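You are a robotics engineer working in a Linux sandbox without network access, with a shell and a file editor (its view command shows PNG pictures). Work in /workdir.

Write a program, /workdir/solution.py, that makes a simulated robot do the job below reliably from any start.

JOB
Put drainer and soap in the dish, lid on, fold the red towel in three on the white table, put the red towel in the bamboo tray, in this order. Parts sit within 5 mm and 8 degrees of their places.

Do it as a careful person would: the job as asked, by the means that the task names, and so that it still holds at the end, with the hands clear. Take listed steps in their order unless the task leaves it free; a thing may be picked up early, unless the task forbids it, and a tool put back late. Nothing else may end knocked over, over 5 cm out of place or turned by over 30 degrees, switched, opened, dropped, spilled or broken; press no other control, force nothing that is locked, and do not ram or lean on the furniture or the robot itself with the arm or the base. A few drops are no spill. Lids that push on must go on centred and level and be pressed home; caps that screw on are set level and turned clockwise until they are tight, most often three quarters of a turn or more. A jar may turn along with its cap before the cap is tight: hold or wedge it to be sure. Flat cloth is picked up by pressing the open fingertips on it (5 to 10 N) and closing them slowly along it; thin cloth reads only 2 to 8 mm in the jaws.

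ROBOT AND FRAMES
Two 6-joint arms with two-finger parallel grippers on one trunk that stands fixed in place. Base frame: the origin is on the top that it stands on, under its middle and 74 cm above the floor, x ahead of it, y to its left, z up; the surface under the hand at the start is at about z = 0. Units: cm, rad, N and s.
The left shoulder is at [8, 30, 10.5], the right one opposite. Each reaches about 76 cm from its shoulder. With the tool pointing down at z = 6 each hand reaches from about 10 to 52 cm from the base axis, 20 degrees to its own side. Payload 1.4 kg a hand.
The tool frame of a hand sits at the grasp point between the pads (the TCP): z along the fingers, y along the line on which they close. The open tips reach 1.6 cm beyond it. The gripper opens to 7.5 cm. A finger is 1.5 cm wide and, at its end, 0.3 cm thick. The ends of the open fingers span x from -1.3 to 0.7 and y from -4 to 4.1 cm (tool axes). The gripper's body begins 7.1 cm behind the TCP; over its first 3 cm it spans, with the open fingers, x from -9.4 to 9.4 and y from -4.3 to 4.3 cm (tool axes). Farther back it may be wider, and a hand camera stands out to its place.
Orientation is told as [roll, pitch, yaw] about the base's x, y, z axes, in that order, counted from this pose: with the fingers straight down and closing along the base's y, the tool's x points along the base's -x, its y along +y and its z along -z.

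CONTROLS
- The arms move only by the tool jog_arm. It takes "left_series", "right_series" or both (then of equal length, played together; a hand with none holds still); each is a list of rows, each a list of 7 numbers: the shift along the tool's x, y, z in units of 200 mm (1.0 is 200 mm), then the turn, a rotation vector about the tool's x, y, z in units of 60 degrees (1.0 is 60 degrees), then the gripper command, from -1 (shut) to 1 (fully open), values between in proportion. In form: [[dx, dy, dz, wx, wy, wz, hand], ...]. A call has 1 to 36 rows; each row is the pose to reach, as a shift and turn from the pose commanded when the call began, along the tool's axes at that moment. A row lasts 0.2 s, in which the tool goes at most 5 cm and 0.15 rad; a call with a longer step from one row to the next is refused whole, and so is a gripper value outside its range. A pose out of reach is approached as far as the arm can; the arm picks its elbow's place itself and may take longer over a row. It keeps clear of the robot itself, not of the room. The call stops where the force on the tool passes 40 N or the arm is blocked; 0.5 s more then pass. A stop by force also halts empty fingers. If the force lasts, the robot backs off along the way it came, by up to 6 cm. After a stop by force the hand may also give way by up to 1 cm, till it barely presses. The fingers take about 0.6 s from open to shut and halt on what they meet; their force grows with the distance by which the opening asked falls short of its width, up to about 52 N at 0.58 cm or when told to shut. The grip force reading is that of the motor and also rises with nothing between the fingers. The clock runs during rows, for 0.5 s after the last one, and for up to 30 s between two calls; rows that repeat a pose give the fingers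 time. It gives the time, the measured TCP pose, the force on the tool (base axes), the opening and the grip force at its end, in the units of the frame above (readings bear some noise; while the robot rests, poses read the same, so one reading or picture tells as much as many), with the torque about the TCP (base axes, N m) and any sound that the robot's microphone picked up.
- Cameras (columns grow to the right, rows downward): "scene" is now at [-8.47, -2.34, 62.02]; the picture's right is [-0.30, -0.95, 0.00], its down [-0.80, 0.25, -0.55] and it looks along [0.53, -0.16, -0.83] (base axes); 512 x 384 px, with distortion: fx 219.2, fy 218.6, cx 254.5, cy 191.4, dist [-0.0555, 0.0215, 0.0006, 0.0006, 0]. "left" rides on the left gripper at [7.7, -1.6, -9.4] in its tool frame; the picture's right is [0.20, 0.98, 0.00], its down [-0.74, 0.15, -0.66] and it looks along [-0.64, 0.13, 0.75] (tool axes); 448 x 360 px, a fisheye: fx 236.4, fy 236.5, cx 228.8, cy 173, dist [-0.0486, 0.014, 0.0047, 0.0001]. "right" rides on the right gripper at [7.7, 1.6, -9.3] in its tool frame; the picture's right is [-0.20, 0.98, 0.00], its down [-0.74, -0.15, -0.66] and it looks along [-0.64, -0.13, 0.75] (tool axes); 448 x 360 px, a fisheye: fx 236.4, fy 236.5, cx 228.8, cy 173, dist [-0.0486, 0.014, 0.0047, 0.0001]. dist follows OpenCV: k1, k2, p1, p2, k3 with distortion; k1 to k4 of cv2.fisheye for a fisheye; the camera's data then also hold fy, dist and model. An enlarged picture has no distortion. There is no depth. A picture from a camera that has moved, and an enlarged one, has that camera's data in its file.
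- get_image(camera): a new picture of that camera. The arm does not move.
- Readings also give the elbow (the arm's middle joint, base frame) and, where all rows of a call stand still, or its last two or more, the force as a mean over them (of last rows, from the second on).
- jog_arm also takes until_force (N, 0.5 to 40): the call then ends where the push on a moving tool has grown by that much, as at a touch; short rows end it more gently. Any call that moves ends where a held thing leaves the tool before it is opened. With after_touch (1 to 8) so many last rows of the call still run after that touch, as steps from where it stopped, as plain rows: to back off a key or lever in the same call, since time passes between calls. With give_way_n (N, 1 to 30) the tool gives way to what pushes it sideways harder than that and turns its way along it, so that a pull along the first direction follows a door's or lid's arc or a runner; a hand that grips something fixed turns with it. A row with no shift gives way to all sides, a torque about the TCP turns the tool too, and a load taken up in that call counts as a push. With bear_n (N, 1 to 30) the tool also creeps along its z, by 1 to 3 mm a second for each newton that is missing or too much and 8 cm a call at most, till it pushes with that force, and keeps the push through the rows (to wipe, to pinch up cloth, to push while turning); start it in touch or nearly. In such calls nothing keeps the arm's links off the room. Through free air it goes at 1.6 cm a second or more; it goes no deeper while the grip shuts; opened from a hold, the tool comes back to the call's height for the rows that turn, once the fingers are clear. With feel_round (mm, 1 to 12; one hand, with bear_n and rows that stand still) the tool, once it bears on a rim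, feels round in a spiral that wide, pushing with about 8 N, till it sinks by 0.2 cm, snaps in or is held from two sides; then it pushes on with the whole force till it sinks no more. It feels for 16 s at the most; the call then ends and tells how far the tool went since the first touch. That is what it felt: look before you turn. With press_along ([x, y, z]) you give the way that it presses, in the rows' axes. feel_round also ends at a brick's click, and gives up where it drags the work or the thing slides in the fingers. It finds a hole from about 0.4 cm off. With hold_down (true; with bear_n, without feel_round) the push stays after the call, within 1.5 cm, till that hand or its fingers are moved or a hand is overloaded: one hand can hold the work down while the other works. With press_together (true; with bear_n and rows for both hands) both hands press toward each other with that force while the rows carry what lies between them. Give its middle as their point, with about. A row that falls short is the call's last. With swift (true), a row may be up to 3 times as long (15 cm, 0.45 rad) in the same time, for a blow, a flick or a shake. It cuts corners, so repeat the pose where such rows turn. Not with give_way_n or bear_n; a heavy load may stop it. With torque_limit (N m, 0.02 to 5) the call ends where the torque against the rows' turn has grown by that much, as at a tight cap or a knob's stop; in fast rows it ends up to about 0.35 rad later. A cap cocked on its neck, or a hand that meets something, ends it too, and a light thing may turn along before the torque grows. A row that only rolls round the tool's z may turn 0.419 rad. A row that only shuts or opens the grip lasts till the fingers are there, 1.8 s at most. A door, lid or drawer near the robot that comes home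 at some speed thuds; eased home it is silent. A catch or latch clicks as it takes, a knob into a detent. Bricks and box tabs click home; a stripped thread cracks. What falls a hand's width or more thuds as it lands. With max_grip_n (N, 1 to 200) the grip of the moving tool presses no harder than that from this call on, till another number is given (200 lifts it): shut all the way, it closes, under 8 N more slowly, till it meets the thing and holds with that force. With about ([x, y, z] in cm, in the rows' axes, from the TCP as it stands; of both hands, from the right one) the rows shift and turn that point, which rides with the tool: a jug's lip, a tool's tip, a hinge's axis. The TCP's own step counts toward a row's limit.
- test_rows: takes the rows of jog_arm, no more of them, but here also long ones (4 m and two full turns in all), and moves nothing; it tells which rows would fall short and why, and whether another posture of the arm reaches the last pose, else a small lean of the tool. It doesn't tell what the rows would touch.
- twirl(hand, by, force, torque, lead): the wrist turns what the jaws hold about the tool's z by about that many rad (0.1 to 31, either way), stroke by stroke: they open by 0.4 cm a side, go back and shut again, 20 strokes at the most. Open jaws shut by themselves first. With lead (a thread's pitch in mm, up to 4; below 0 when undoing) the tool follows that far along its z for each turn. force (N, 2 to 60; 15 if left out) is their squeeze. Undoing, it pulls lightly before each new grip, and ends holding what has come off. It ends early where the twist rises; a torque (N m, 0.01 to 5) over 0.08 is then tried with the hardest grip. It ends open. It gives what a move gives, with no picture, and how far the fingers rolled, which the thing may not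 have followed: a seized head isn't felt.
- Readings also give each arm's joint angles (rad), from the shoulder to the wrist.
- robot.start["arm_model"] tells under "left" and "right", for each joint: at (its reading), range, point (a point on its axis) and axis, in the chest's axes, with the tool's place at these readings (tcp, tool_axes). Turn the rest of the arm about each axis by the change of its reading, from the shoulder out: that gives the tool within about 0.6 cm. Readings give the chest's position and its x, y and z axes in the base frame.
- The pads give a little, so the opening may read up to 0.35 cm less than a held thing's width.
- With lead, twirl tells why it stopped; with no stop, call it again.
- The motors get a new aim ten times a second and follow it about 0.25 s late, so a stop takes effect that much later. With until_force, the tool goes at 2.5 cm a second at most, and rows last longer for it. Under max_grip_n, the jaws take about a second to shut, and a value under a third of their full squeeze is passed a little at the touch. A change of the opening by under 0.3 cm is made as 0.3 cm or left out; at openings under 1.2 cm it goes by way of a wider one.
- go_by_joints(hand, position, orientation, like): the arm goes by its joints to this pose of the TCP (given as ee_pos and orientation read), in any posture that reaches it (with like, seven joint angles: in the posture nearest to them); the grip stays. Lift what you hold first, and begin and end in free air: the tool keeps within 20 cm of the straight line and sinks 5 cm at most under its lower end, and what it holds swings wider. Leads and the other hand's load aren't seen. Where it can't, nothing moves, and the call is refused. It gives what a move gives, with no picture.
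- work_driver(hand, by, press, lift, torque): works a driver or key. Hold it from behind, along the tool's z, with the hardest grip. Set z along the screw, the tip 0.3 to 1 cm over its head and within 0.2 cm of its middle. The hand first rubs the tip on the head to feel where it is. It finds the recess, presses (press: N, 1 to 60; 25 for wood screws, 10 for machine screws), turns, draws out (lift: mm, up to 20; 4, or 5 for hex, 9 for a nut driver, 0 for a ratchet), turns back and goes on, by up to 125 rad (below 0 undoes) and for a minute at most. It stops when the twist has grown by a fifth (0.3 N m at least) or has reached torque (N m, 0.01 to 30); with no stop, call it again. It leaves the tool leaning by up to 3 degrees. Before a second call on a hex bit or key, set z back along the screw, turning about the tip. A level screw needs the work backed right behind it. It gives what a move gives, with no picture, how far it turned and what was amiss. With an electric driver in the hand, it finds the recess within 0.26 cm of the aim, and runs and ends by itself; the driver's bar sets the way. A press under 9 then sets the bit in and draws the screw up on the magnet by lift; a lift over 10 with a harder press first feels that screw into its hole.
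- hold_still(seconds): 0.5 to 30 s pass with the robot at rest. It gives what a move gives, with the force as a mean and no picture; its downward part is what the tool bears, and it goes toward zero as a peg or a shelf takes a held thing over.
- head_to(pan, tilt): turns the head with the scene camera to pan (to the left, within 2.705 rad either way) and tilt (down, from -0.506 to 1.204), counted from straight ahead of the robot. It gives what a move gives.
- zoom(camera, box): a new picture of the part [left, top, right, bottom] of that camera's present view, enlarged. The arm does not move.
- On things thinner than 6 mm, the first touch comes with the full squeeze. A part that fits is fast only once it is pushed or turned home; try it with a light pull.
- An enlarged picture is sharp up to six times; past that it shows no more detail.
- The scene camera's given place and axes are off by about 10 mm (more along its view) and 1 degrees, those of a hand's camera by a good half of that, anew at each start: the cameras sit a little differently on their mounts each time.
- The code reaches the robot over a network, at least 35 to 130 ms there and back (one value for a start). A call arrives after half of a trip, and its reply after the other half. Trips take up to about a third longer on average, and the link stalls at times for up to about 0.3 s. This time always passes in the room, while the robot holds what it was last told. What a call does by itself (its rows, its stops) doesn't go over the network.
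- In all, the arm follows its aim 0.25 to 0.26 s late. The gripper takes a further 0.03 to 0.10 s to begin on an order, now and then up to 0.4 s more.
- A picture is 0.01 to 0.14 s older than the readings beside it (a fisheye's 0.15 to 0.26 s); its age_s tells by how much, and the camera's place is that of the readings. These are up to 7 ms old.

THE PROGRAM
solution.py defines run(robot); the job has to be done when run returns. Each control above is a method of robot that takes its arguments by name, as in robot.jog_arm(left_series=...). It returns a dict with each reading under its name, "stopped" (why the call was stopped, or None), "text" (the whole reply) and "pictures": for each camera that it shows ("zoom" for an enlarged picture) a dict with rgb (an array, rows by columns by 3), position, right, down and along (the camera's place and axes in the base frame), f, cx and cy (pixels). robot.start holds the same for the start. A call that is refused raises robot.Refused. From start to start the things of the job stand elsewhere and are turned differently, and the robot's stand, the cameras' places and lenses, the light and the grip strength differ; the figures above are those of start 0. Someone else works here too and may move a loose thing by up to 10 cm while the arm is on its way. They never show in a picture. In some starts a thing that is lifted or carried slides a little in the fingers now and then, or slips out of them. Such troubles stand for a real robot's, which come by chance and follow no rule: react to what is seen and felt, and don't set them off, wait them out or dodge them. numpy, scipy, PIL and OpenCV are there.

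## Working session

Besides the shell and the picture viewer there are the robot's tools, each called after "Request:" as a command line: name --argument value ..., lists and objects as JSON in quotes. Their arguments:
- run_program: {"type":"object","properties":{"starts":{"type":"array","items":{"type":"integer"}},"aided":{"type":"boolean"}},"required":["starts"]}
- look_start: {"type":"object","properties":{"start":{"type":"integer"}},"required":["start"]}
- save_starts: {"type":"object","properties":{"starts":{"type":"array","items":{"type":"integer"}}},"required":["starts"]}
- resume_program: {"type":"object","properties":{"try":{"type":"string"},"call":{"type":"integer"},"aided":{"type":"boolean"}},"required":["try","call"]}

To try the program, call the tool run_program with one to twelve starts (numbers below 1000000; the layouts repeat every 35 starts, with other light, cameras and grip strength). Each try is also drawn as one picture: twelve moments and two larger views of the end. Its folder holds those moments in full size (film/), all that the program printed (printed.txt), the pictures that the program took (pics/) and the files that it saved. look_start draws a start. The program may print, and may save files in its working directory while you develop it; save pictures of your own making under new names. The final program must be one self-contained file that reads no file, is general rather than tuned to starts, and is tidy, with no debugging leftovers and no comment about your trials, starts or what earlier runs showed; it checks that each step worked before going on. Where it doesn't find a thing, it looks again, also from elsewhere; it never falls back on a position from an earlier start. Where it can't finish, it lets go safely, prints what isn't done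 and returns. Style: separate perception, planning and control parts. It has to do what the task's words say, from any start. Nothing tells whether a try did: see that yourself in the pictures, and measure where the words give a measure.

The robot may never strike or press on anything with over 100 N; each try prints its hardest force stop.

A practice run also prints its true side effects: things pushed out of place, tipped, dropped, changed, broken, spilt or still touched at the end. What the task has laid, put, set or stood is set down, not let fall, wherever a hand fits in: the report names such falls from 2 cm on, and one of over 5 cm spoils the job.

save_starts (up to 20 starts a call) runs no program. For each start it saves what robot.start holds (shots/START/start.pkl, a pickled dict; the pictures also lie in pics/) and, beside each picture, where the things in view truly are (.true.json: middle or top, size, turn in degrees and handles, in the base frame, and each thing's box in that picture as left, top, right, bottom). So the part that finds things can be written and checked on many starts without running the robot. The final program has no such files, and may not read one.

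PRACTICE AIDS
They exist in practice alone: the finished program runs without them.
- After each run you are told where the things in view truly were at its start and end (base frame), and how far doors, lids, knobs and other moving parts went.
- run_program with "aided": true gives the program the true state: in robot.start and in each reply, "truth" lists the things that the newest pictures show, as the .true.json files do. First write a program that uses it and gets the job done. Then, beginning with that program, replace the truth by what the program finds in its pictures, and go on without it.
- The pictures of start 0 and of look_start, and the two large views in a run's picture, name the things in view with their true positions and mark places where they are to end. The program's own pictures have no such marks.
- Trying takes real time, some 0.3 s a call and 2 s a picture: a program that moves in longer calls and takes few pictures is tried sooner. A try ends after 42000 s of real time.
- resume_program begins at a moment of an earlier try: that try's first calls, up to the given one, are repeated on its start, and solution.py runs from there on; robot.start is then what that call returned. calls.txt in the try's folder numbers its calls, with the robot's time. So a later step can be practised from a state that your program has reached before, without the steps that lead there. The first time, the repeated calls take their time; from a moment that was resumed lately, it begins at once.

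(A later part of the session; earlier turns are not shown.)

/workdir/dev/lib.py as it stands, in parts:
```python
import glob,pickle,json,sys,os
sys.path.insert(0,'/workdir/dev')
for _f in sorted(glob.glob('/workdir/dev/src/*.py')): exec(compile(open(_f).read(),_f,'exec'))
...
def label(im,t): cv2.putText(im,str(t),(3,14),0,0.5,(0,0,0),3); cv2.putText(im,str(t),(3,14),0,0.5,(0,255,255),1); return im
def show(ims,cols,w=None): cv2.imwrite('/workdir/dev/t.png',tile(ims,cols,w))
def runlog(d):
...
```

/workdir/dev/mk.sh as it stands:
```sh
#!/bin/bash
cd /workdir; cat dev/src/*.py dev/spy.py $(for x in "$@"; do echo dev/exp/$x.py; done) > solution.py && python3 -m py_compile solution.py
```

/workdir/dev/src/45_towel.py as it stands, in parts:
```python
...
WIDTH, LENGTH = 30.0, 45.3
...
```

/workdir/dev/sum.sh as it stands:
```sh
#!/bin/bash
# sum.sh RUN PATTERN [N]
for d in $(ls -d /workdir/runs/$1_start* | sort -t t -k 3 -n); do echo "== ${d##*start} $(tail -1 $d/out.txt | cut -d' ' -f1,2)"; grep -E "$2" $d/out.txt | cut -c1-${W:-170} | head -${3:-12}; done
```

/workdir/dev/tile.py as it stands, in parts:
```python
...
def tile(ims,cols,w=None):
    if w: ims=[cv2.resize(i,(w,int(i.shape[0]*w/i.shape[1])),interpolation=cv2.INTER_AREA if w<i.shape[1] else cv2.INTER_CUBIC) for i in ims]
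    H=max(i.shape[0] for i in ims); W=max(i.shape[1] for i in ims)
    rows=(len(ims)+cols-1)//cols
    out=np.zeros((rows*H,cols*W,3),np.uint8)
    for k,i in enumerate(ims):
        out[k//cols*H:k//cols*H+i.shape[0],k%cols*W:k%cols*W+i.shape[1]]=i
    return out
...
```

```bash
cd /workdir && cat dev/fake.py; dev/mk.sh p2
```

```text
"""kinematic stand-in for the robot, to catch slips in the code before a real try"""
import pickle,sys,os,numpy as np,copy,time
src=open('/workdir/solution.py').read(); G={'__name__':'sol'}; exec(compile(src,'solution.py','exec'),G); globals().update({k:v for k,v in G.items() if not k.startswith('__')})
import json
class Fake:
    class Refused(Exception): pass
    def __init__(s,n):
        s.start=pickle.load(open(f'/workdir/shots/{n}/start.pkl','rb')); s.start['truth']=json.load(open(f'/workdir/shots/{n}/pics/000_scene.true.json'))['things']; s.r=dict(s.start); s.r['stopped']=None; s.r['text']=''
    def pose(s,h): return np.array(s.r[h+'_ee_pos']),Rotation.from_euler('xyz',s.r[h+'_orientation']).as_matrix()@DOWN
    def jog_arm(s,**kw):
        s.r=dict(s.r); n=0; Q={}
        for h in HANDS:
            rows=kw.get(h+'_series')
            if not rows: continue
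            p0,R0=s.pose(h); assert len(rows)<=36; n=len(rows); Q[h]=[]; last=np.zeros(7)
            for k,row in enumerate(np.array(rows)):
                assert np.linalg.norm(row[:3]-last[:3])*20<5.001; last=row
                p=p0+R0@row[:3]*20; R=R0@rotation_matrix(row[3:6]*np.pi/3); q=inverse(h,p,R); Q[h].append(q)
                if joint_room(q)<-0.03: print('SHORT',h,k,p.round(1),q.round(2))
            if 'bear_n' in kw: p=at_height(p,0.7)
            s.r[h+'_ee_pos']=p.tolist(); s.r[h+'_orientation']=Rotation.from_matrix(R@DOWN).as_euler('xyz').tolist(); s.r[h+'_joint angles']=np.insert(inverse(h,p,R),2,0).tolist(); s.r[h+'_width']=max((row[6]+1)*3.75,0.4)
        S=[arm_spheres(h,np.array(Q.get(h,[np.delete(s.r[h+'_joint angles'],2)]*n))) for h in HANDS]; g=[sphere_gap(*S).min(),own_gap(S[0]).min(),own_gap(S[1]).min()]
        if min(g)<1: print('GAP',np.round(g,1),'at',s.r['time'])
        s.r['time']+=0.2*n+0.5; return s.r
    def head_to(s,**kw): return s.r
    def get_image(s,camera):
        p=dict(s.start['pictures'][camera])
        if camera!='scene':
            p0=np.array(s.start[camera+'_ee_pos']); R0=Rotation.from_euler('xyz',s.start[camera+'_orientation']).as_matrix()@DOWN; p1,R1=s.pose(camera); M=R1@R0.T
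            p['position']=p1+M@(np.array(p['position'])-p0)
            for k in ('right','down','along'): p[k]=M@np.array(p[k])
        return dict(pictures={camera:p},text='',stopped=None)
    def zoom(s,camera,box): return dict(pictures={'zoom':s.start['pictures'][camera]},text='',stopped=None)
if __name__=='__main__':
    n=int(sys.argv[1]); d=f'/tmp/fake_start{n}'; os.makedirs(d,exist_ok=True); os.chdir(d); f=Fake(n%35)
    if len(sys.argv)>2: exec(sys.argv[2])
    G['run'](f); print(open('out.txt').read())
```

Request:
run_program --starts '[0,4,22,9,10,2]' --aided true

```text
start 0: the program ran to its end; ended at 338 s after 306 calls; force stops 0; side effects: none; picture: runs/021_start0/film.png
truly, at the start (base frame, cm): teal soap dish middle [36.2, -34.8, 0.7], turned 57.0 degrees; slatted soap drainer middle [46.4, -19.6, 0.7], turned 160.0 degrees; purple soap bar middle [35.4, -11.2, 1.0], turned -110.0 degrees; teal china lid middle [18.6, -16.9, 3.2], turned -149.0 degrees; red towel middle [43.0, 4.0, 1.8], its own corners [[56.0, 10.4, 0.3], [40.1, 10.7, 0.3], [22.4, 2.6, 0.5], [48.8, -9.4, 0.3]], 33% lying open; white table top [31.8, 7.7, 0.0], turned 76.0 degrees; bamboo tray inside top [47.2, 46.7, 0.6], turned 97.0 degrees; bamboo tray middle [47.2, 46.7, 1.4], turned 97.0 degrees
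truly, at the end (base frame, cm): teal soap dish middle [36.1, -34.8, 0.7], turned 57.0 degrees; teal china lid middle [36.1, -35.0, 3.7], turned -123.0 degrees; red towel middle [48.5, 46.2, 2.1], its own corners [[39.3, 54.7, 1.0], [60.6, 55.2, 0.9], [63.6, 42.4, 2.8], [35.2, 37.6, 0.9]], 32% lying open; white table top [31.8, 7.7, 0.0], turned 76.0 degrees; bamboo tray inside top [47.2, 46.7, 0.6], turned 97.0 degrees; bamboo tray middle [47.2, 46.7, 1.4], turned 97.0 degrees

start 4: the program ran to its end; ended at 233 s after 209 calls; force stops 0; side effects: none; picture: runs/021_start4/film.png
truly, at the start (base frame, cm): teal soap dish middle [34.1, -27.7, 0.7], turned 71.0 degrees; slatted soap drainer middle [32.9, -40.6, 0.7], turned -3.0 degrees; purple soap bar middle [48.1, -9.6, 1.0], turned 65.0 degrees; teal china lid middle [17.7, -12.4, 3.2], turned -131.0 degrees; red towel middle [34.2, 5.8, 2.0], its own corners [[47.5, 10.2, 0.8], [32.1, 12.5, 0.3], [25.8, 12.1, 3.2], [38.1, -6.6, 0.3]], 27% lying open; white table top [26.8, 7.5, 0.0], turned 76.0 degrees; bamboo tray inside top [36.1, 45.9, 0.6], turned 88.0 degrees; bamboo tray middle [36.1, 45.9, 1.4], turned 88.0 degrees
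truly, at the end (base frame, cm): teal soap dish middle [33.6, -27.5, 0.7], turned 71.0 degrees; teal china lid middle [33.5, -27.2, 3.7], turned -109.0 degrees; red towel middle [35.0, 46.1, 1.6], its own corners [[50.1, 53.5, 2.4], [20.5, 53.8, 1.7], [20.4, 37.6, 0.9], [45.9, 38.8, 0.9]], 35% lying open; white table top [26.8, 7.5, 0.0], turned 76.0 degrees; bamboo tray inside top [36.1, 45.9, 0.6], turned 88.0 degrees; bamboo tray middle [36.1, 45.9, 1.4], turned 88.0 degrees

start 22: the program ran to its end; ended at 204 s after 192 calls; force stops 0; side effects: none; picture: runs/021_start22/film.png
truly, at the start (base frame, cm): teal soap dish middle [40.7, -32.2, 0.7], turned 68.0 degrees; slatted soap drainer middle [54.8, -23.7, 0.7], turned -55.0 degrees; purple soap bar middle [40.3, -18.0, 1.0], turned 157.0 degrees; teal china lid middle [19.0, -24.3, 3.2], turned 99.0 degrees; red towel middle [36.9, 2.7, 1.9], its own corners [[49.1, 10.4, 0.3], [33.4, 8.9, 0.4], [17.2, -0.2, 3.1], [43.8, -9.5, 0.3]], 32% lying open; white table top [31.4, 6.0, 0.0], turned 81.0 degrees; bamboo tray inside top [47.0, 38.8, 0.6], turned 67.0 degrees; bamboo tray middle [47.0, 38.8, 1.4], turned 67.0 degrees
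truly, at the end (base frame, cm): teal soap dish middle [40.5, -32.0, 0.7], turned 69.0 degrees; teal china lid middle [40.4, -31.8, 3.7], turned 69.0 degrees; red towel middle [47.7, 37.1, 2.1], its own corners [[61.0, 40.2, 1.5], [37.6, 50.2, 0.9], [36.5, 43.5, 0.9], [53.9, 27.8, 0.9]], 30% lying open; white table top [31.4, 6.0, 0.0], turned 81.0 degrees; bamboo tray inside top [47.0, 38.8, 0.6], turned 67.0 degrees

start 9: the program ran to its end; ended at 205 s after 178 calls; force stops 0; side effects: none; picture: runs/021_start9/film.png
truly, at the start (base frame, cm): teal soap dish middle [41.8, -15.7, 0.7], turned 109.0 degrees; slatted soap drainer middle [50.6, -37.3, 0.7], turned 159.0 degrees; purple soap bar middle [55.2, -19.0, 1.0], turned 115.0 degrees; teal china lid middle [25.2, -30.7, 3.2], turned -128.0 degrees; red towel middle [34.5, 7.0, 2.0], its own corners [[43.5, 17.7, 0.3], [29.3, 11.6, 0.3], [24.9, 7.8, 3.2], [45.0, -2.6, 0.3]], 28% lying open; white table top [28.2, 8.1, 0.0], turned 92.0 degrees; bamboo tray inside top [34.6, 44.5, 0.6], turned 87.0 degrees; bamboo tray middle [34.6, 44.5, 1.4], turned 87.0 degrees
truly, at the end (base frame, cm): teal soap dish middle [42.4, -15.5, 0.7], turned 109.0 degrees; teal china lid middle [42.5, -15.4, 3.7], turned -71.0 degrees; red towel middle [34.8, 44.8, 1.7], its own corners [[49.6, 50.3, 1.1], [21.2, 53.0, 1.9], [21.6, 36.3, 0.9], [43.7, 38.1, 0.9]], 33% lying open; white table top [28.2, 8.1, 0.0], turned 92.0 degrees; bamboo tray inside top [34.6, 44.5, 0.6], turned 87.0 degrees

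start 10: the program ran to its end; ended at 225 s after 191 calls; force stops 0; side effects: none; picture: runs/021_start10/film.png
truly, at the start (base frame, cm): teal soap dish middle [48.6, -33.4, 0.7], turned -10.0 degrees; slatted soap drainer middle [56.7, -14.0, 0.7], turned 60.0 degrees; purple soap bar middle [52.5, 6.5, 1.0], turned -20.0 degrees; teal china lid middle [25.7, -23.4, 3.2], turned -7.0 degrees; red towel middle [33.5, 8.6, 1.9], its own corners [[41.0, 21.0, 0.5], [27.5, 12.1, 0.3], [16.9, -1.7, 2.8], [44.5, 2.0, 0.3]], 28% lying open; white table top [25.1, 8.1, 0.0], turned 100.0 degrees; bamboo tray inside top [31.0, 43.9, 0.6], turned 109.0 degrees; bamboo tray middle [31.0, 43.9, 1.4], turned 109.0 degrees; succulent middle [8.0, -56.8, 5.3], turned 100.0 degrees
truly, at the end (base frame, cm): teal soap dish middle [48.6, -33.4, 0.7], turned -10.0 degrees; teal china lid middle [48.7, -33.3, 3.7], turned -9.0 degrees; red towel middle [32.1, 46.3, 2.3], its own corners [[42.4, 56.4, 3.3], [15.3, 46.9, 0.9], [31.6, 58.4, 4.1], [45.4, 42.7, 0.9]], 33% lying open; white table top [25.1, 8.1, 0.0], turned 100.0 degrees; bamboo tray inside top [31.0, 43.9, 0.6], turned 109.0 degrees; bamboo tray middle [31.0, 43.9, 1.4], turned 109.0 degrees

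start 2: the program ran to its end; ended at 229 s after 203 calls; force stops 0; side effects: none; picture: runs/021_start2/film.png
truly, at the start (base frame, cm): teal soap dish middle [20.4, -21.2, 0.7], turned -87.0 degrees; slatted soap drainer middle [21.9, 5.6, 0.7], turned 129.0 degrees; purple soap bar middle [42.7, -1.4, 1.0], turned -75.0 degrees; teal china lid middle [10.0, -7.6, 3.2], turned -128.0 degrees; red towel middle [35.0, 20.1, 2.0], its own corners [[46.5, 28.5, 2.3], [32.3, 26.8, 0.3], [16.9, 23.0, 4.4], [39.8, 7.5, 0.3]], 29% lying open; white table top [27.0, 24.4, 0.0], turned 56.0 degrees; bamboo tray inside top [55.7, 54.8, 0.6], turned 52.0 degrees; bamboo tray middle [55.7, 54.8, 1.4], turned 52.0 degrees
truly, at the end (base frame, cm): teal soap dish middle [20.4, -21.3, 0.7], turned -87.0 degrees; teal china lid middle [20.6, -21.4, 3.7], turned -87.0 degrees; red towel middle [57.9, 55.7, 2.1], its own corners [[70.7, 48.6, 2.0], [51.8, 68.2, 4.9], [67.6, 60.0, 3.4], [60.5, 42.6, 0.9]], 34% lying open; white table top [27.0, 24.4, 0.0], turned 56.0 degrees; bamboo tray inside top [55.7, 54.8, 0.6], turned 52.0 degrees
```

```bash
cd /workdir; dev/sum.sh 021 "failed|FAILED|CRASH|!|DONE|PARTS| towel |lower edge|aimed|lifted|stow|site" 50
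```

```text
== 0 
171 164s/362 PARTS [[-0.14,0.03,0.65,1.00,0],[-0.08,0.31,1.95,0.00,0],[-0.17,-0.11,0.55,0.00,0]]
177 164s/367 towel [[40.46,3.51],2.94,34.12,21.53] 467.47 0 False
177 164s/368 spread site [48.0,0.0,0.0] 0.21
181 176s/387 aimed left [-0.2,0.0] 0.95
182 176s/388 aimed right [0.3,-0.8] 0.96
187 185s/451 lifted {left:0.36,right:0.60}
205 207s/542 towel [[35.51,-3.7],2.89,36.02,31.95] 968.03 1 False
205 207s/543 spread site [38.0,-6.0,-0.35] 0.31
205 207s/543 failed the towel's corners are out of reach
211 207s/548 towel [[35.53,-3.69],2.89,36.02,31.95] 968.03 1 False
211 207s/549 spread site [42.0,6.0,-0.52] 0.32
211 207s/549 failed the towel's corners are out of reach
217 207s/554 towel [[35.52,-3.7],2.89,36.02,31.95] 968.16 1 False
217 207s/555 spread site [42.0,0.0,0.0] 0.16
221 221s/572 aimed left [0.2,-0.4] 0.91
222 221s/573 aimed right [0.7,-0.6] 0.93
227 232s/627 ! jog_arm stopped in row 5 (left hand): the held thing left the tool; the commanded pose is now the measured one 
227 232s/627 lifted {left:0.00,right:0.33}
231 233s/635 aimed left [0.0,-0.5] 0.83
235 239s/667 lifted {left:0.39}
239 251s/729 ! jog_arm  [left hand out of reach, approached as far as the arm can: row 24 (row 24: the arm would meet the robot's body; short by 1.5 cm and 0.0 rad)]
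240 251s/731 failed the towel has slipped or caught
254 259s/750 towel [[28.5,-0.51],3.09,34.35,30.25] 1006.28 3 False
254 259s/751 fold site [26.0,-2.0,-0.17] 0.35
258 273s/767 aimed left [0.0,0.6] 0.95
259 273s/768 aimed right [0.0,-0.1] 0.95
264 279s/794 lifted {left:0.42,right:0.36}
272 290s/854 lower edge [26.0,-2.0,-0.17] [24.35,-3.7,-0.16] 29.52 0.94 0.94
291 310s/929 towel [[32.61,-5.57],1.40,30.83,17.28] 510.31 1 True
291 310s/930 stow 0.21 1.40 [47.14,46.74,0.11] [0.00]
294 317s/938 aimed left [-0.01,-0.05] 0.77
298 322s/964 lifted {left:0.81}
306 338s/1056 FAILED Traceback (most recent call last):
    raise Failed("the towel does not lie folded in the tray")
<run_path>.Failed: the towel does not lie folded in the tray
== 2 203 228s/711
49 42s/91 failed the soap is not where it should be
113 102s/216 PARTS [[-0.21,-0.19,0.65,0.00,0],[-0.32,-0.28,1.95,-1.00,0],[0.11,0.19,0.55,0.00,0]]
119 102s/221 towel [[35.69,17.73],0.22,30.28,21.16] 414.88 0 False
119 102s/222 spread site [42.0,6.0,-0.52] 0.32
123 114s/241 aimed left [-2.9,2.4] 0.76
124 114s/242 aimed right [0.9,-0.9] 0.94
129 122s/280 lifted {left:0.24,right:0.41}
147 146s/389 towel [[30.35,11.63],2.52,33.40,30.65] 938.44 1 False
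147 146s/389 fold site [28.0,14.0,-0.17] 0.13
151 160s/407 aimed left [0.1,0.2] 0.89
152 160s/408 aimed right [0.0,-0.7] 0.95
157 166s/439 lifted {left:0.37,right:0.37}
165 178s/509 lower edge [28.0,14.0,-0.17] [26.75,15.7,-0.18] 29.82 0.91 0.94
182 198s/582 towel [[35.36,14.99],1.39,31.56,17.66] 524.97 1 True
182 198s/584 stow 0.66 1.39 [56.12,55.38,2.49] [-0.30]
185 204s/591 aimed left [-0.17,-0.93] 0.71
189 210s/625 lifted {left:0.48}
203 228s/711 towel [[61.12,58.91],2.42,30.33,24.02] 583.22 0 False
203 228s/711 DONE
== 4 209 232s/806
17 12s/28 failed the drainer is not where it should be
59 46s/98 ! jog_arm stopped in row 1 (right hand): the held thing left the tool; the commanded pose is now the measured one 
59 46s/98 failed carrying the soap was cut short
119 104s/241 PARTS [[0.13,-0.06,0.65,0.00,0],[0.03,-0.09,1.95,0.00,0],[0.25,0.19,0.55,0.00,0]]
125 104s/245 towel [[33.8,5.06],2.85,28.61,19.59] 379.34 0 False
125 104s/246 spread site [42.0,0.0,0.0] 0.16
129 116s/270 aimed left [-0.8,0.9] 0.83
130 116s/271 aimed right [0.0,-0.3] 0.93
135 126s/345 lifted {left:0.59,right:0.31}
153 147s/452 towel [[30.35,-2.23],3.03,34.86,30.18] 959.31 1 False
153 147s/453 fold site [30.0,2.0,-0.17] 0.17
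157 160s/470 aimed left [0.0,-0.1] 0.85
158 160s/471 aimed right [0.1,0.1] 0.96
163 171s/516 lifted {left:0.53,right:0.40}
171 182s/581 lower edge [30.0,2.0,-0.17] [28.15,0.8,-0.14] 30.03 0.95 0.96
188 202s/675 towel [[36.77,-0.49],1.43,30.85,18.00] 518.66 1 True
188 202s/676 stow 0.19 1.43 [36.08,46.01,3.1] [0.00]
191 208s/683 aimed left [-0.15,-1.04] 0.93
195 214s/715 lifted {left:1.15}
209 232s/806 towel [[36.78,47.38],0.00,33.44,18.75] 563.75 1 True
209 232s/806 DONE
== 9 178 205s/710
88 78s/156 PARTS [[-0.03,0.22,0.65,-1.00,0],[0.22,0.03,1.95,0.00,0],[0.06,-0.13,0.55,0.00,0]]
94 78s/160 towel [[37.19,5.16],0.68,27.57,21.35] 390.53 0 False
94 78s/161 spread site [38.0,2.0,-0.7] 0.54
98 90s/180 aimed left [-0.9,1.4] 0.93
99 90s/181 aimed right [0.7,2.1] 0.83
104 100s/260 lifted {left:0.43,right:0.43}
122 126s/388 towel [[29.14,11.39],2.44,34.19,29.86] 940.53 1 False
122 126s/388 fold site [32.0,10.0,0.0] 0.16
126 138s/413 aimed left [0.6,-0.5] 0.89
127 138s/414 aimed right [-0.1,1.2] 0.97
132 144s/440 lifted {left:0.40,right:0.40}
140 156s/505 lower edge [32.0,10.0,0.0] [30.0,10.2,0.05] 29.64 0.95 0.94
157 175s/582 towel [[38.72,10.6],1.62,30.71,17.65] 518.47 1 True
157 175s/584 stow 0.16 1.62 [34.65,44.61,3.1] [0.00]
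160 181s/590 aimed left [0.01,-0.25] 0.82
164 186s/619 lifted {left:1.37}
178 205s/710 towel [[36.27,46.12],0.03,32.10,18.03] 517.78 0 True
178 205s/710 DONE
== 10 191 224s/784
101 92s/222 PARTS [[-0.08,-0.12,0.65,-1.00,0],[-0.21,0.06,1.95,-1.00,0],[0.08,0.12,0.55,1.00,0]]
107 92s/228 towel [[31.21,7.28],0.38,30.98,19.07] 396.69 0 False
107 92s/229 spread site [42.0,0.0,0.0] 0.16
111 105s/257 aimed left [-0.9,1.9] 0.95
112 105s/259 aimed right [0.0,-0.9] 0.96
117 115s/321 lifted {left:0.59,right:0.80}
135 140s/448 towel [[25.8,-0.54],1.54,30.27,23.81] 688.56 1 False
135 140s/448 fold site [26.0,-2.0,0.0] 0.29
139 154s/467 aimed left [0.4,-0.3] 0.89
140 154s/468 aimed right [-0.2,-0.9] 0.95
145 160s/501 lifted {left:0.38,right:0.38}
153 172s/577 lower edge [26.0,-2.0,0.0] [25.55,-1.15,0.02] 29.50 0.96 0.94
170 193s/663 towel [[34.14,-0.48],1.62,30.98,17.99] 521.59 1 True
170 193s/665 stow 0.36 1.62 [30.82,43.85,3.48] [0.00]
173 200s/673 aimed left [0.01,-0.15] 0.82
177 205s/705 lifted {left:0.66}
191 224s/784 towel [[31.54,49.2],0.36,32.47,21.55] 501.47 1 False
191 224s/784 DONE
== 22 192 203s/688
69 58s/118 failed the lid is not where it should be
102 86s/180 PARTS [[-0.20,0.24,0.65,1.00,0],[-0.07,0.19,1.95,-1.00,0],[0.15,0.17,0.55,0.00,0]]
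108 86s/184 towel [[35.0,1.71],3.06,32.29,20.63] 443.53 0 False
108 86s/185 spread site [42.0,0.0,0.0] 0.16
112 98s/206 aimed left [-2.2,0.6] 0.95
113 98s/207 aimed right [0.3,-0.7] 0.87
118 103s/241 lifted {left:0.25,right:0.43}
136 126s/359 towel [[27.66,-0.67],1.59,30.63,26.57] 701.53 1 False
136 126s/360 fold site [30.0,-4.0,0.17] 0.32
140 139s/382 aimed left [0.5,-0.4] 0.91
141 139s/383 aimed right [-0.2,-0.4] 0.89
146 144s/411 lifted {left:0.40,right:0.43}
154 155s/477 lower edge [30.0,-4.0,0.17] [29.75,-5.6,0.23] 29.52 0.94 0.94
171 175s/562 towel [[38.34,-3.81],1.80,31.42,17.80] 525.81 1 True
171 175s/563 stow 0.09 1.80 [46.98,38.78,2.73] [0.00]
174 181s/570 aimed left [0.17,-0.73] 0.91
178 187s/603 lifted {left:1.12}
192 203s/688 towel [[48.09,38.2],2.91,30.29,20.88] 461.19 1 False
192 203s/688 DONE
```

View /workdir/runs/021_start4/film.png

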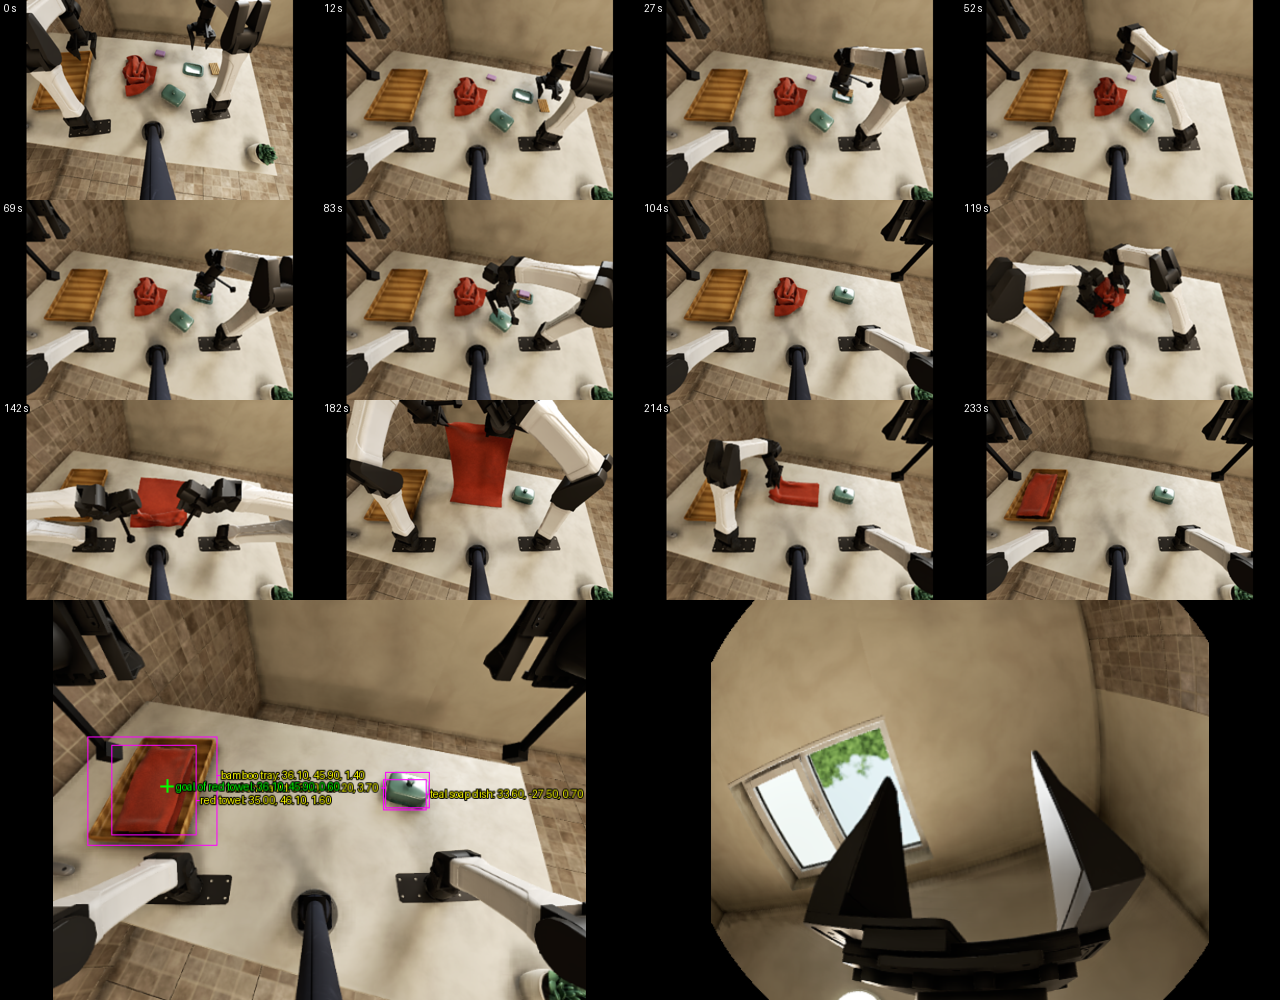

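```bash
cd /workdir && cat > dev/row.py <<'EOF'
"""row.py RUN WIDTH LASTN pattern [starts..]: one row per start with the last N pictures that match"""
import sys,glob,re,cv2,numpy as np
sys.path.insert(0,'/workdir/dev'); from tile import tile
run,w,sel,pat=sys.argv[1:5]; w=int(w); starts=sys.argv[5:] or sorted((d.split('start')[-1] for d in glob.glob(f'/workdir/runs/{run}_start*')),key=lambda s:int(s.split('_')[0]))
rows=[]
for s in starts:
    fs=[f for f in sorted(glob.glob(f'/workdir/runs/{run}_start{s}/*.jpg')) if re.search(pat,f.split('/')[-1])]
    fs=eval(f'fs[{sel}]'); row=[]
    for f in fs:
        i=cv2.imread(f); i=cv2.resize(i,(w,int(w*0.77)),interpolation=cv2.INTER_AREA); t=s+' '+f.split('/')[-1][:-4]
        cv2.putText(i,t,(3,12),0,0.42,(0,0,0),3); cv2.putText(i,t,(3,12),0,0.42,(0,255,255),1); row.append(i)
    rows.append(row)
n=max(map(len,rows)); blank=np.zeros((int(w*0.77),w,3),np.uint8)
import os; cols=int(os.environ.get('C',n))
cv2.imwrite('/workdir/dev/t.png',tile([i for r in rows for i in r+[blank]*((n-len(r)) if len(rows)>1 else 0)],cols))
EOF
ls runs/021_start4/*.jpg | xargs -n1 basename | tail -22 | tr '\n' ' '; python3 dev/row.py 021 230 -7: "towel|leg|pressed|lifted|released"
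```

```text
142_leg.jpg 144_released_left.jpg 145_released_right.jpg 153_towel.jpg 160_pressed_left.jpg 161_pressed_right.jpg 164_lifted_left.jpg 165_lifted_right.jpg 167_leg.jpg 169_leg.jpg 173_leg.jpg 175_leg.jpg 177_leg.jpg 179_released_left.jpg 180_released_right.jpg 188_towel.jpg 193_pressed_left.jpg 196_lifted_left.jpg 198_leg.jpg 200_leg.jpg 202_released_left.jpg 209_towel.jpg 
```

View /workdir/dev/t.png

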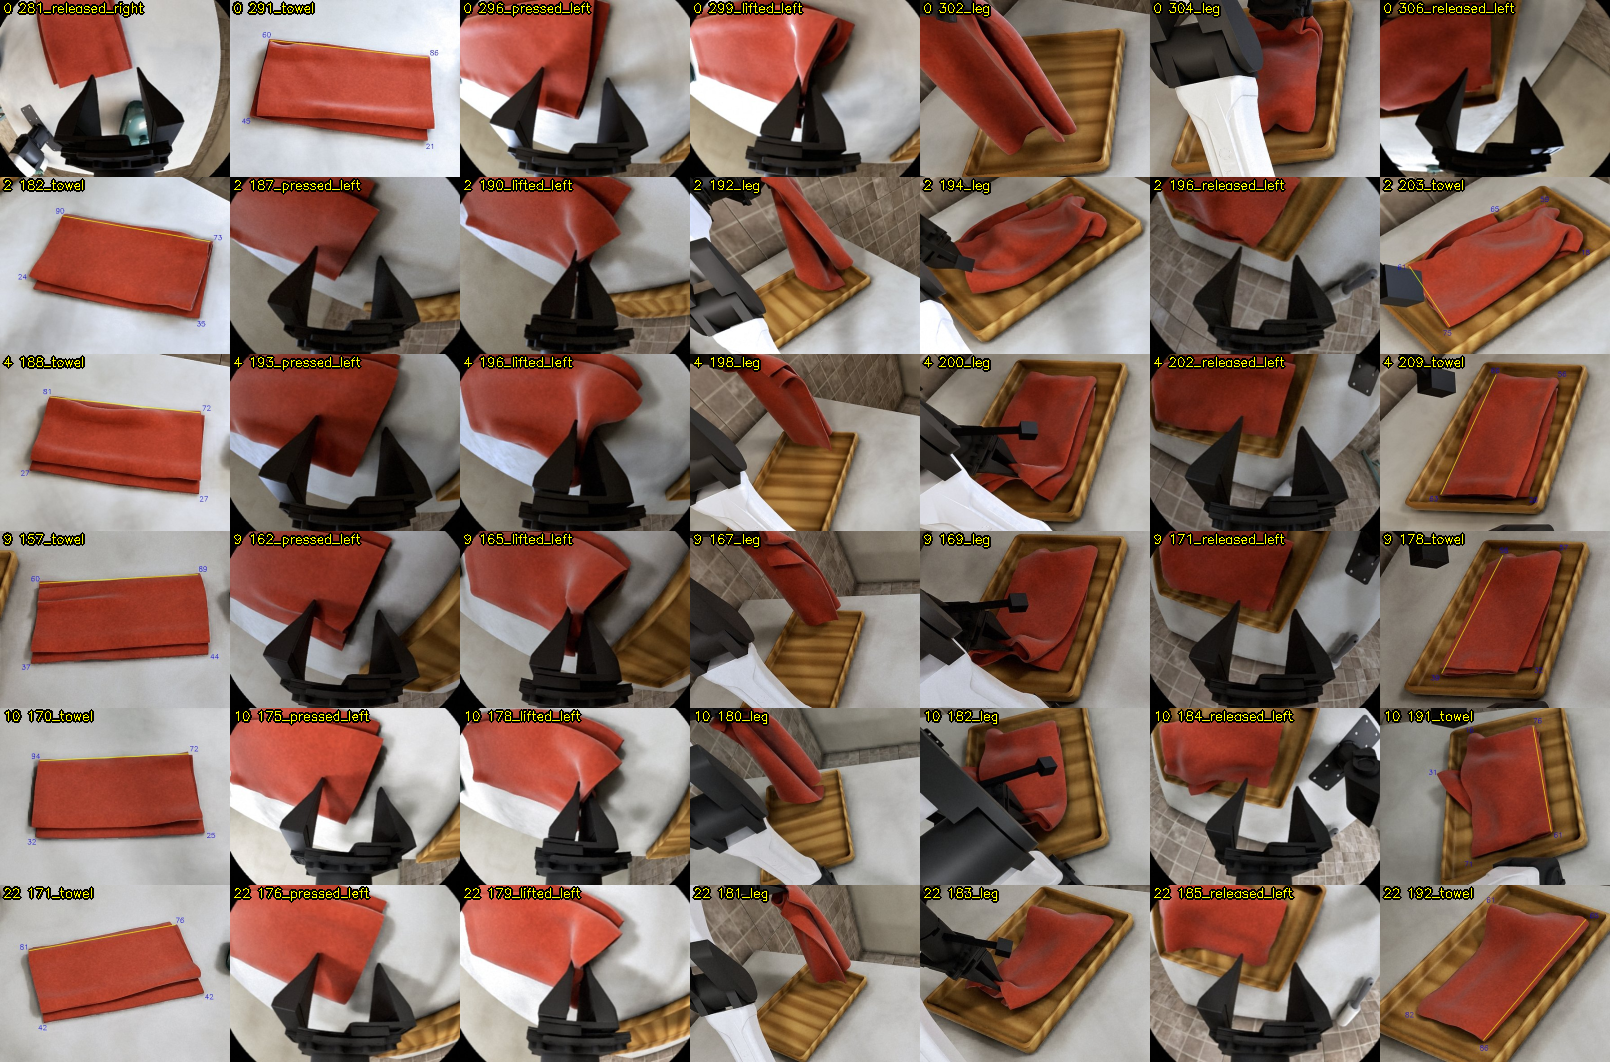

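```bash
cd /workdir && for s in 0 2 4 9 10 22; do echo == $s; awk '/ stow /{f=1} f{print} !f{last=$0} / stow /{print last}' runs/021_start$s/out.txt | grep -E "T |pressed|lifted|stow" | cut -c1-150; done; python3 dev/row.py 021 400 -5:-2 "towel|leg|pressed|lifted|released" 4 9 22
```

```text
== 0
291 310s/930 stow 0.21 1.40 [47.14,46.74,0.11] [0.00]
291 310s/929 T look [[22.0,-18.4,0.6],[27.0,10.9,0.5],[41.1,7.8,2.2],[38.1,-20.9,1.3]] 0.37 2.80
295 319s/943 pressed {left:[[-0.0,0.12,0.71],[1.60,-2.00,14.80]]}
298 322s/964 lifted {left:0.81}
302 332s/1023 T leg [[37.4,53.6,4.3],[35.2,51.2,33.6],[33.3,38.5,33.8],[33.7,39.4,4.9]] 0.07 33.90
304 336s/1046 T leg [[39.3,54.7,1.0],[60.3,54.5,3.0],[57.2,41.4,7.0],[35.2,37.6,0.9]] 0.28 7.00
== 2
182 198s/584 stow 0.66 1.39 [56.12,55.38,2.49] [-0.30]
182 198s/582 T look [[38.1,-0.9,2.7],[45.3,26.8,1.4],[29.5,30.1,0.3],[24.1,0.9,0.3]] 0.36 3.30
186 207s/599 pressed {left:[[-0.06,0.23,0.5],[-0.20,-0.10,16.80]]}
189 210s/625 lifted {left:0.48}
192 218s/669 T leg [[71.4,48.4,6.9],[64.8,52.8,28.6],[68.9,51.9,11.4],[60.7,42.4,0.9]] 0.12 34.90
194 222s/693 T leg [[70.7,48.6,2.0],[52.3,68.5,5.6],[67.7,60.0,3.3],[60.5,42.6,0.9]] 0.32 6.20
203 228s/711 T look [[70.7,48.6,2.0],[51.8,68.2,4.9],[67.6,60.0,3.4],[60.5,42.6,0.9]] 0.34 5.40
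== 4
188 202s/676 stow 0.19 1.43 [36.08,46.01,3.1] [0.00]
188 202s/675 T look [[42.8,-16.0,1.2],[45.4,12.2,1.5],[30.7,15.3,0.3],[25.9,-14.0,0.3]] 0.37 3.10
192 211s/692 pressed {left:[[-0.13,-0.21,0.6],[0.90,0.00,17.00]]}
195 214s/715 lifted {left:1.15}
198 222s/763 T leg [[53.4,51.4,7.9],[44.5,51.9,31.2],[42.8,40.3,26.6],[45.0,38.7,3.5]] 0.08 33.10
200 226s/787 T leg [[50.1,53.5,2.5],[23.4,52.9,5.9],[21.0,39.7,0.9],[45.9,38.8,0.9]] 0.32 6.70
209 232s/806 T look [[50.1,53.5,2.4],[20.5,53.8,1.7],[20.4,37.6,0.9],[45.9,38.8,0.9]] 0.35 3.60
== 9
157 175s/584 stow 0.16 1.62 [34.65,44.61,3.1] [0.00]
157 175s/582 T look [[47.4,-3.5,1.3],[43.5,25.4,1.9],[29.4,24.9,0.3],[30.9,-4.5,0.3]] 0.37 3.10
161 183s/596 pressed {left:[[0.1,0.27,0.55],[0.70,0.20,16.10]]}
164 186s/619 lifted {left:1.37}
167 195s/668 T leg [[50.3,49.8,8.3],[43.6,49.4,33.4],[40.9,42.7,28.0],[46.1,37.4,5.1]] 0.08 35.70
169 199s/693 T leg [[49.6,50.3,1.1],[22.6,51.4,5.8],[21.2,37.7,0.9],[43.7,38.1,0.9]] 0.31 7.20
178 205s/710 T look [[49.6,50.3,1.1],[21.2,53.0,1.9],[21.6,36.3,0.9],[43.7,38.1,0.9]] 0.33 4.20
== 10
170 193s/665 stow 0.36 1.62 [30.82,43.85,3.48] [0.00]
170 193s/663 T look [[42.3,-14.6,2.4],[41.7,14.2,1.1],[25.4,13.6,0.3],[26.1,-16.0,0.4]] 0.37 2.90
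174 202s/680 pressed {left:[[0.07,0.18,0.63],[0.50,-1.10,16.40]]}
177 205s/705 lifted {left:0.66}
180 213s/750 T leg [[46.3,54.9,6.5],[37.1,52.0,29.4],[40.8,53.4,10.3],[46.0,42.8,1.0]] 0.11 34.70
182 217s/767 T leg [[42.4,56.3,3.4],[17.5,45.3,2.3],[31.5,58.4,4.1],[45.3,42.7,0.9]] 0.30 7.00
191 224s/784 T look [[42.4,56.4,3.3],[15.3,46.9,0.9],[31.6,58.4,4.1],[45.4,42.7,0.9]] 0.33 5.20
== 22
171 175s/563 stow 0.09 1.80 [46.98,38.78,2.73] [0.00]
171 175s/562 T look [[50.1,-15.0,0.4],[42.4,12.8,1.4],[27.1,9.0,0.3],[33.2,-20.1,0.3]] 0.38 2.70
175 184s/579 pressed {left:[[-0.2,0.12,0.61],[1.50,0.20,15.70]]}
178 187s/603 lifted {left:1.12}
181 193s/648 T leg [[61.5,40.2,7.6],[56.6,40.7,31.1],[53.3,36.8,28.1],[55.6,27.1,2.7]] 0.10 33.90
183 197s/671 T leg [[61.1,40.2,1.6],[37.6,49.2,3.7],[36.5,43.5,0.9],[53.9,27.8,0.9]] 0.28 6.00
192 203s/688 T look [[61.0,40.2,1.5],[37.6,50.2,0.9],[36.5,43.5,0.9],[53.9,27.8,0.9]] 0.30 6.00
```

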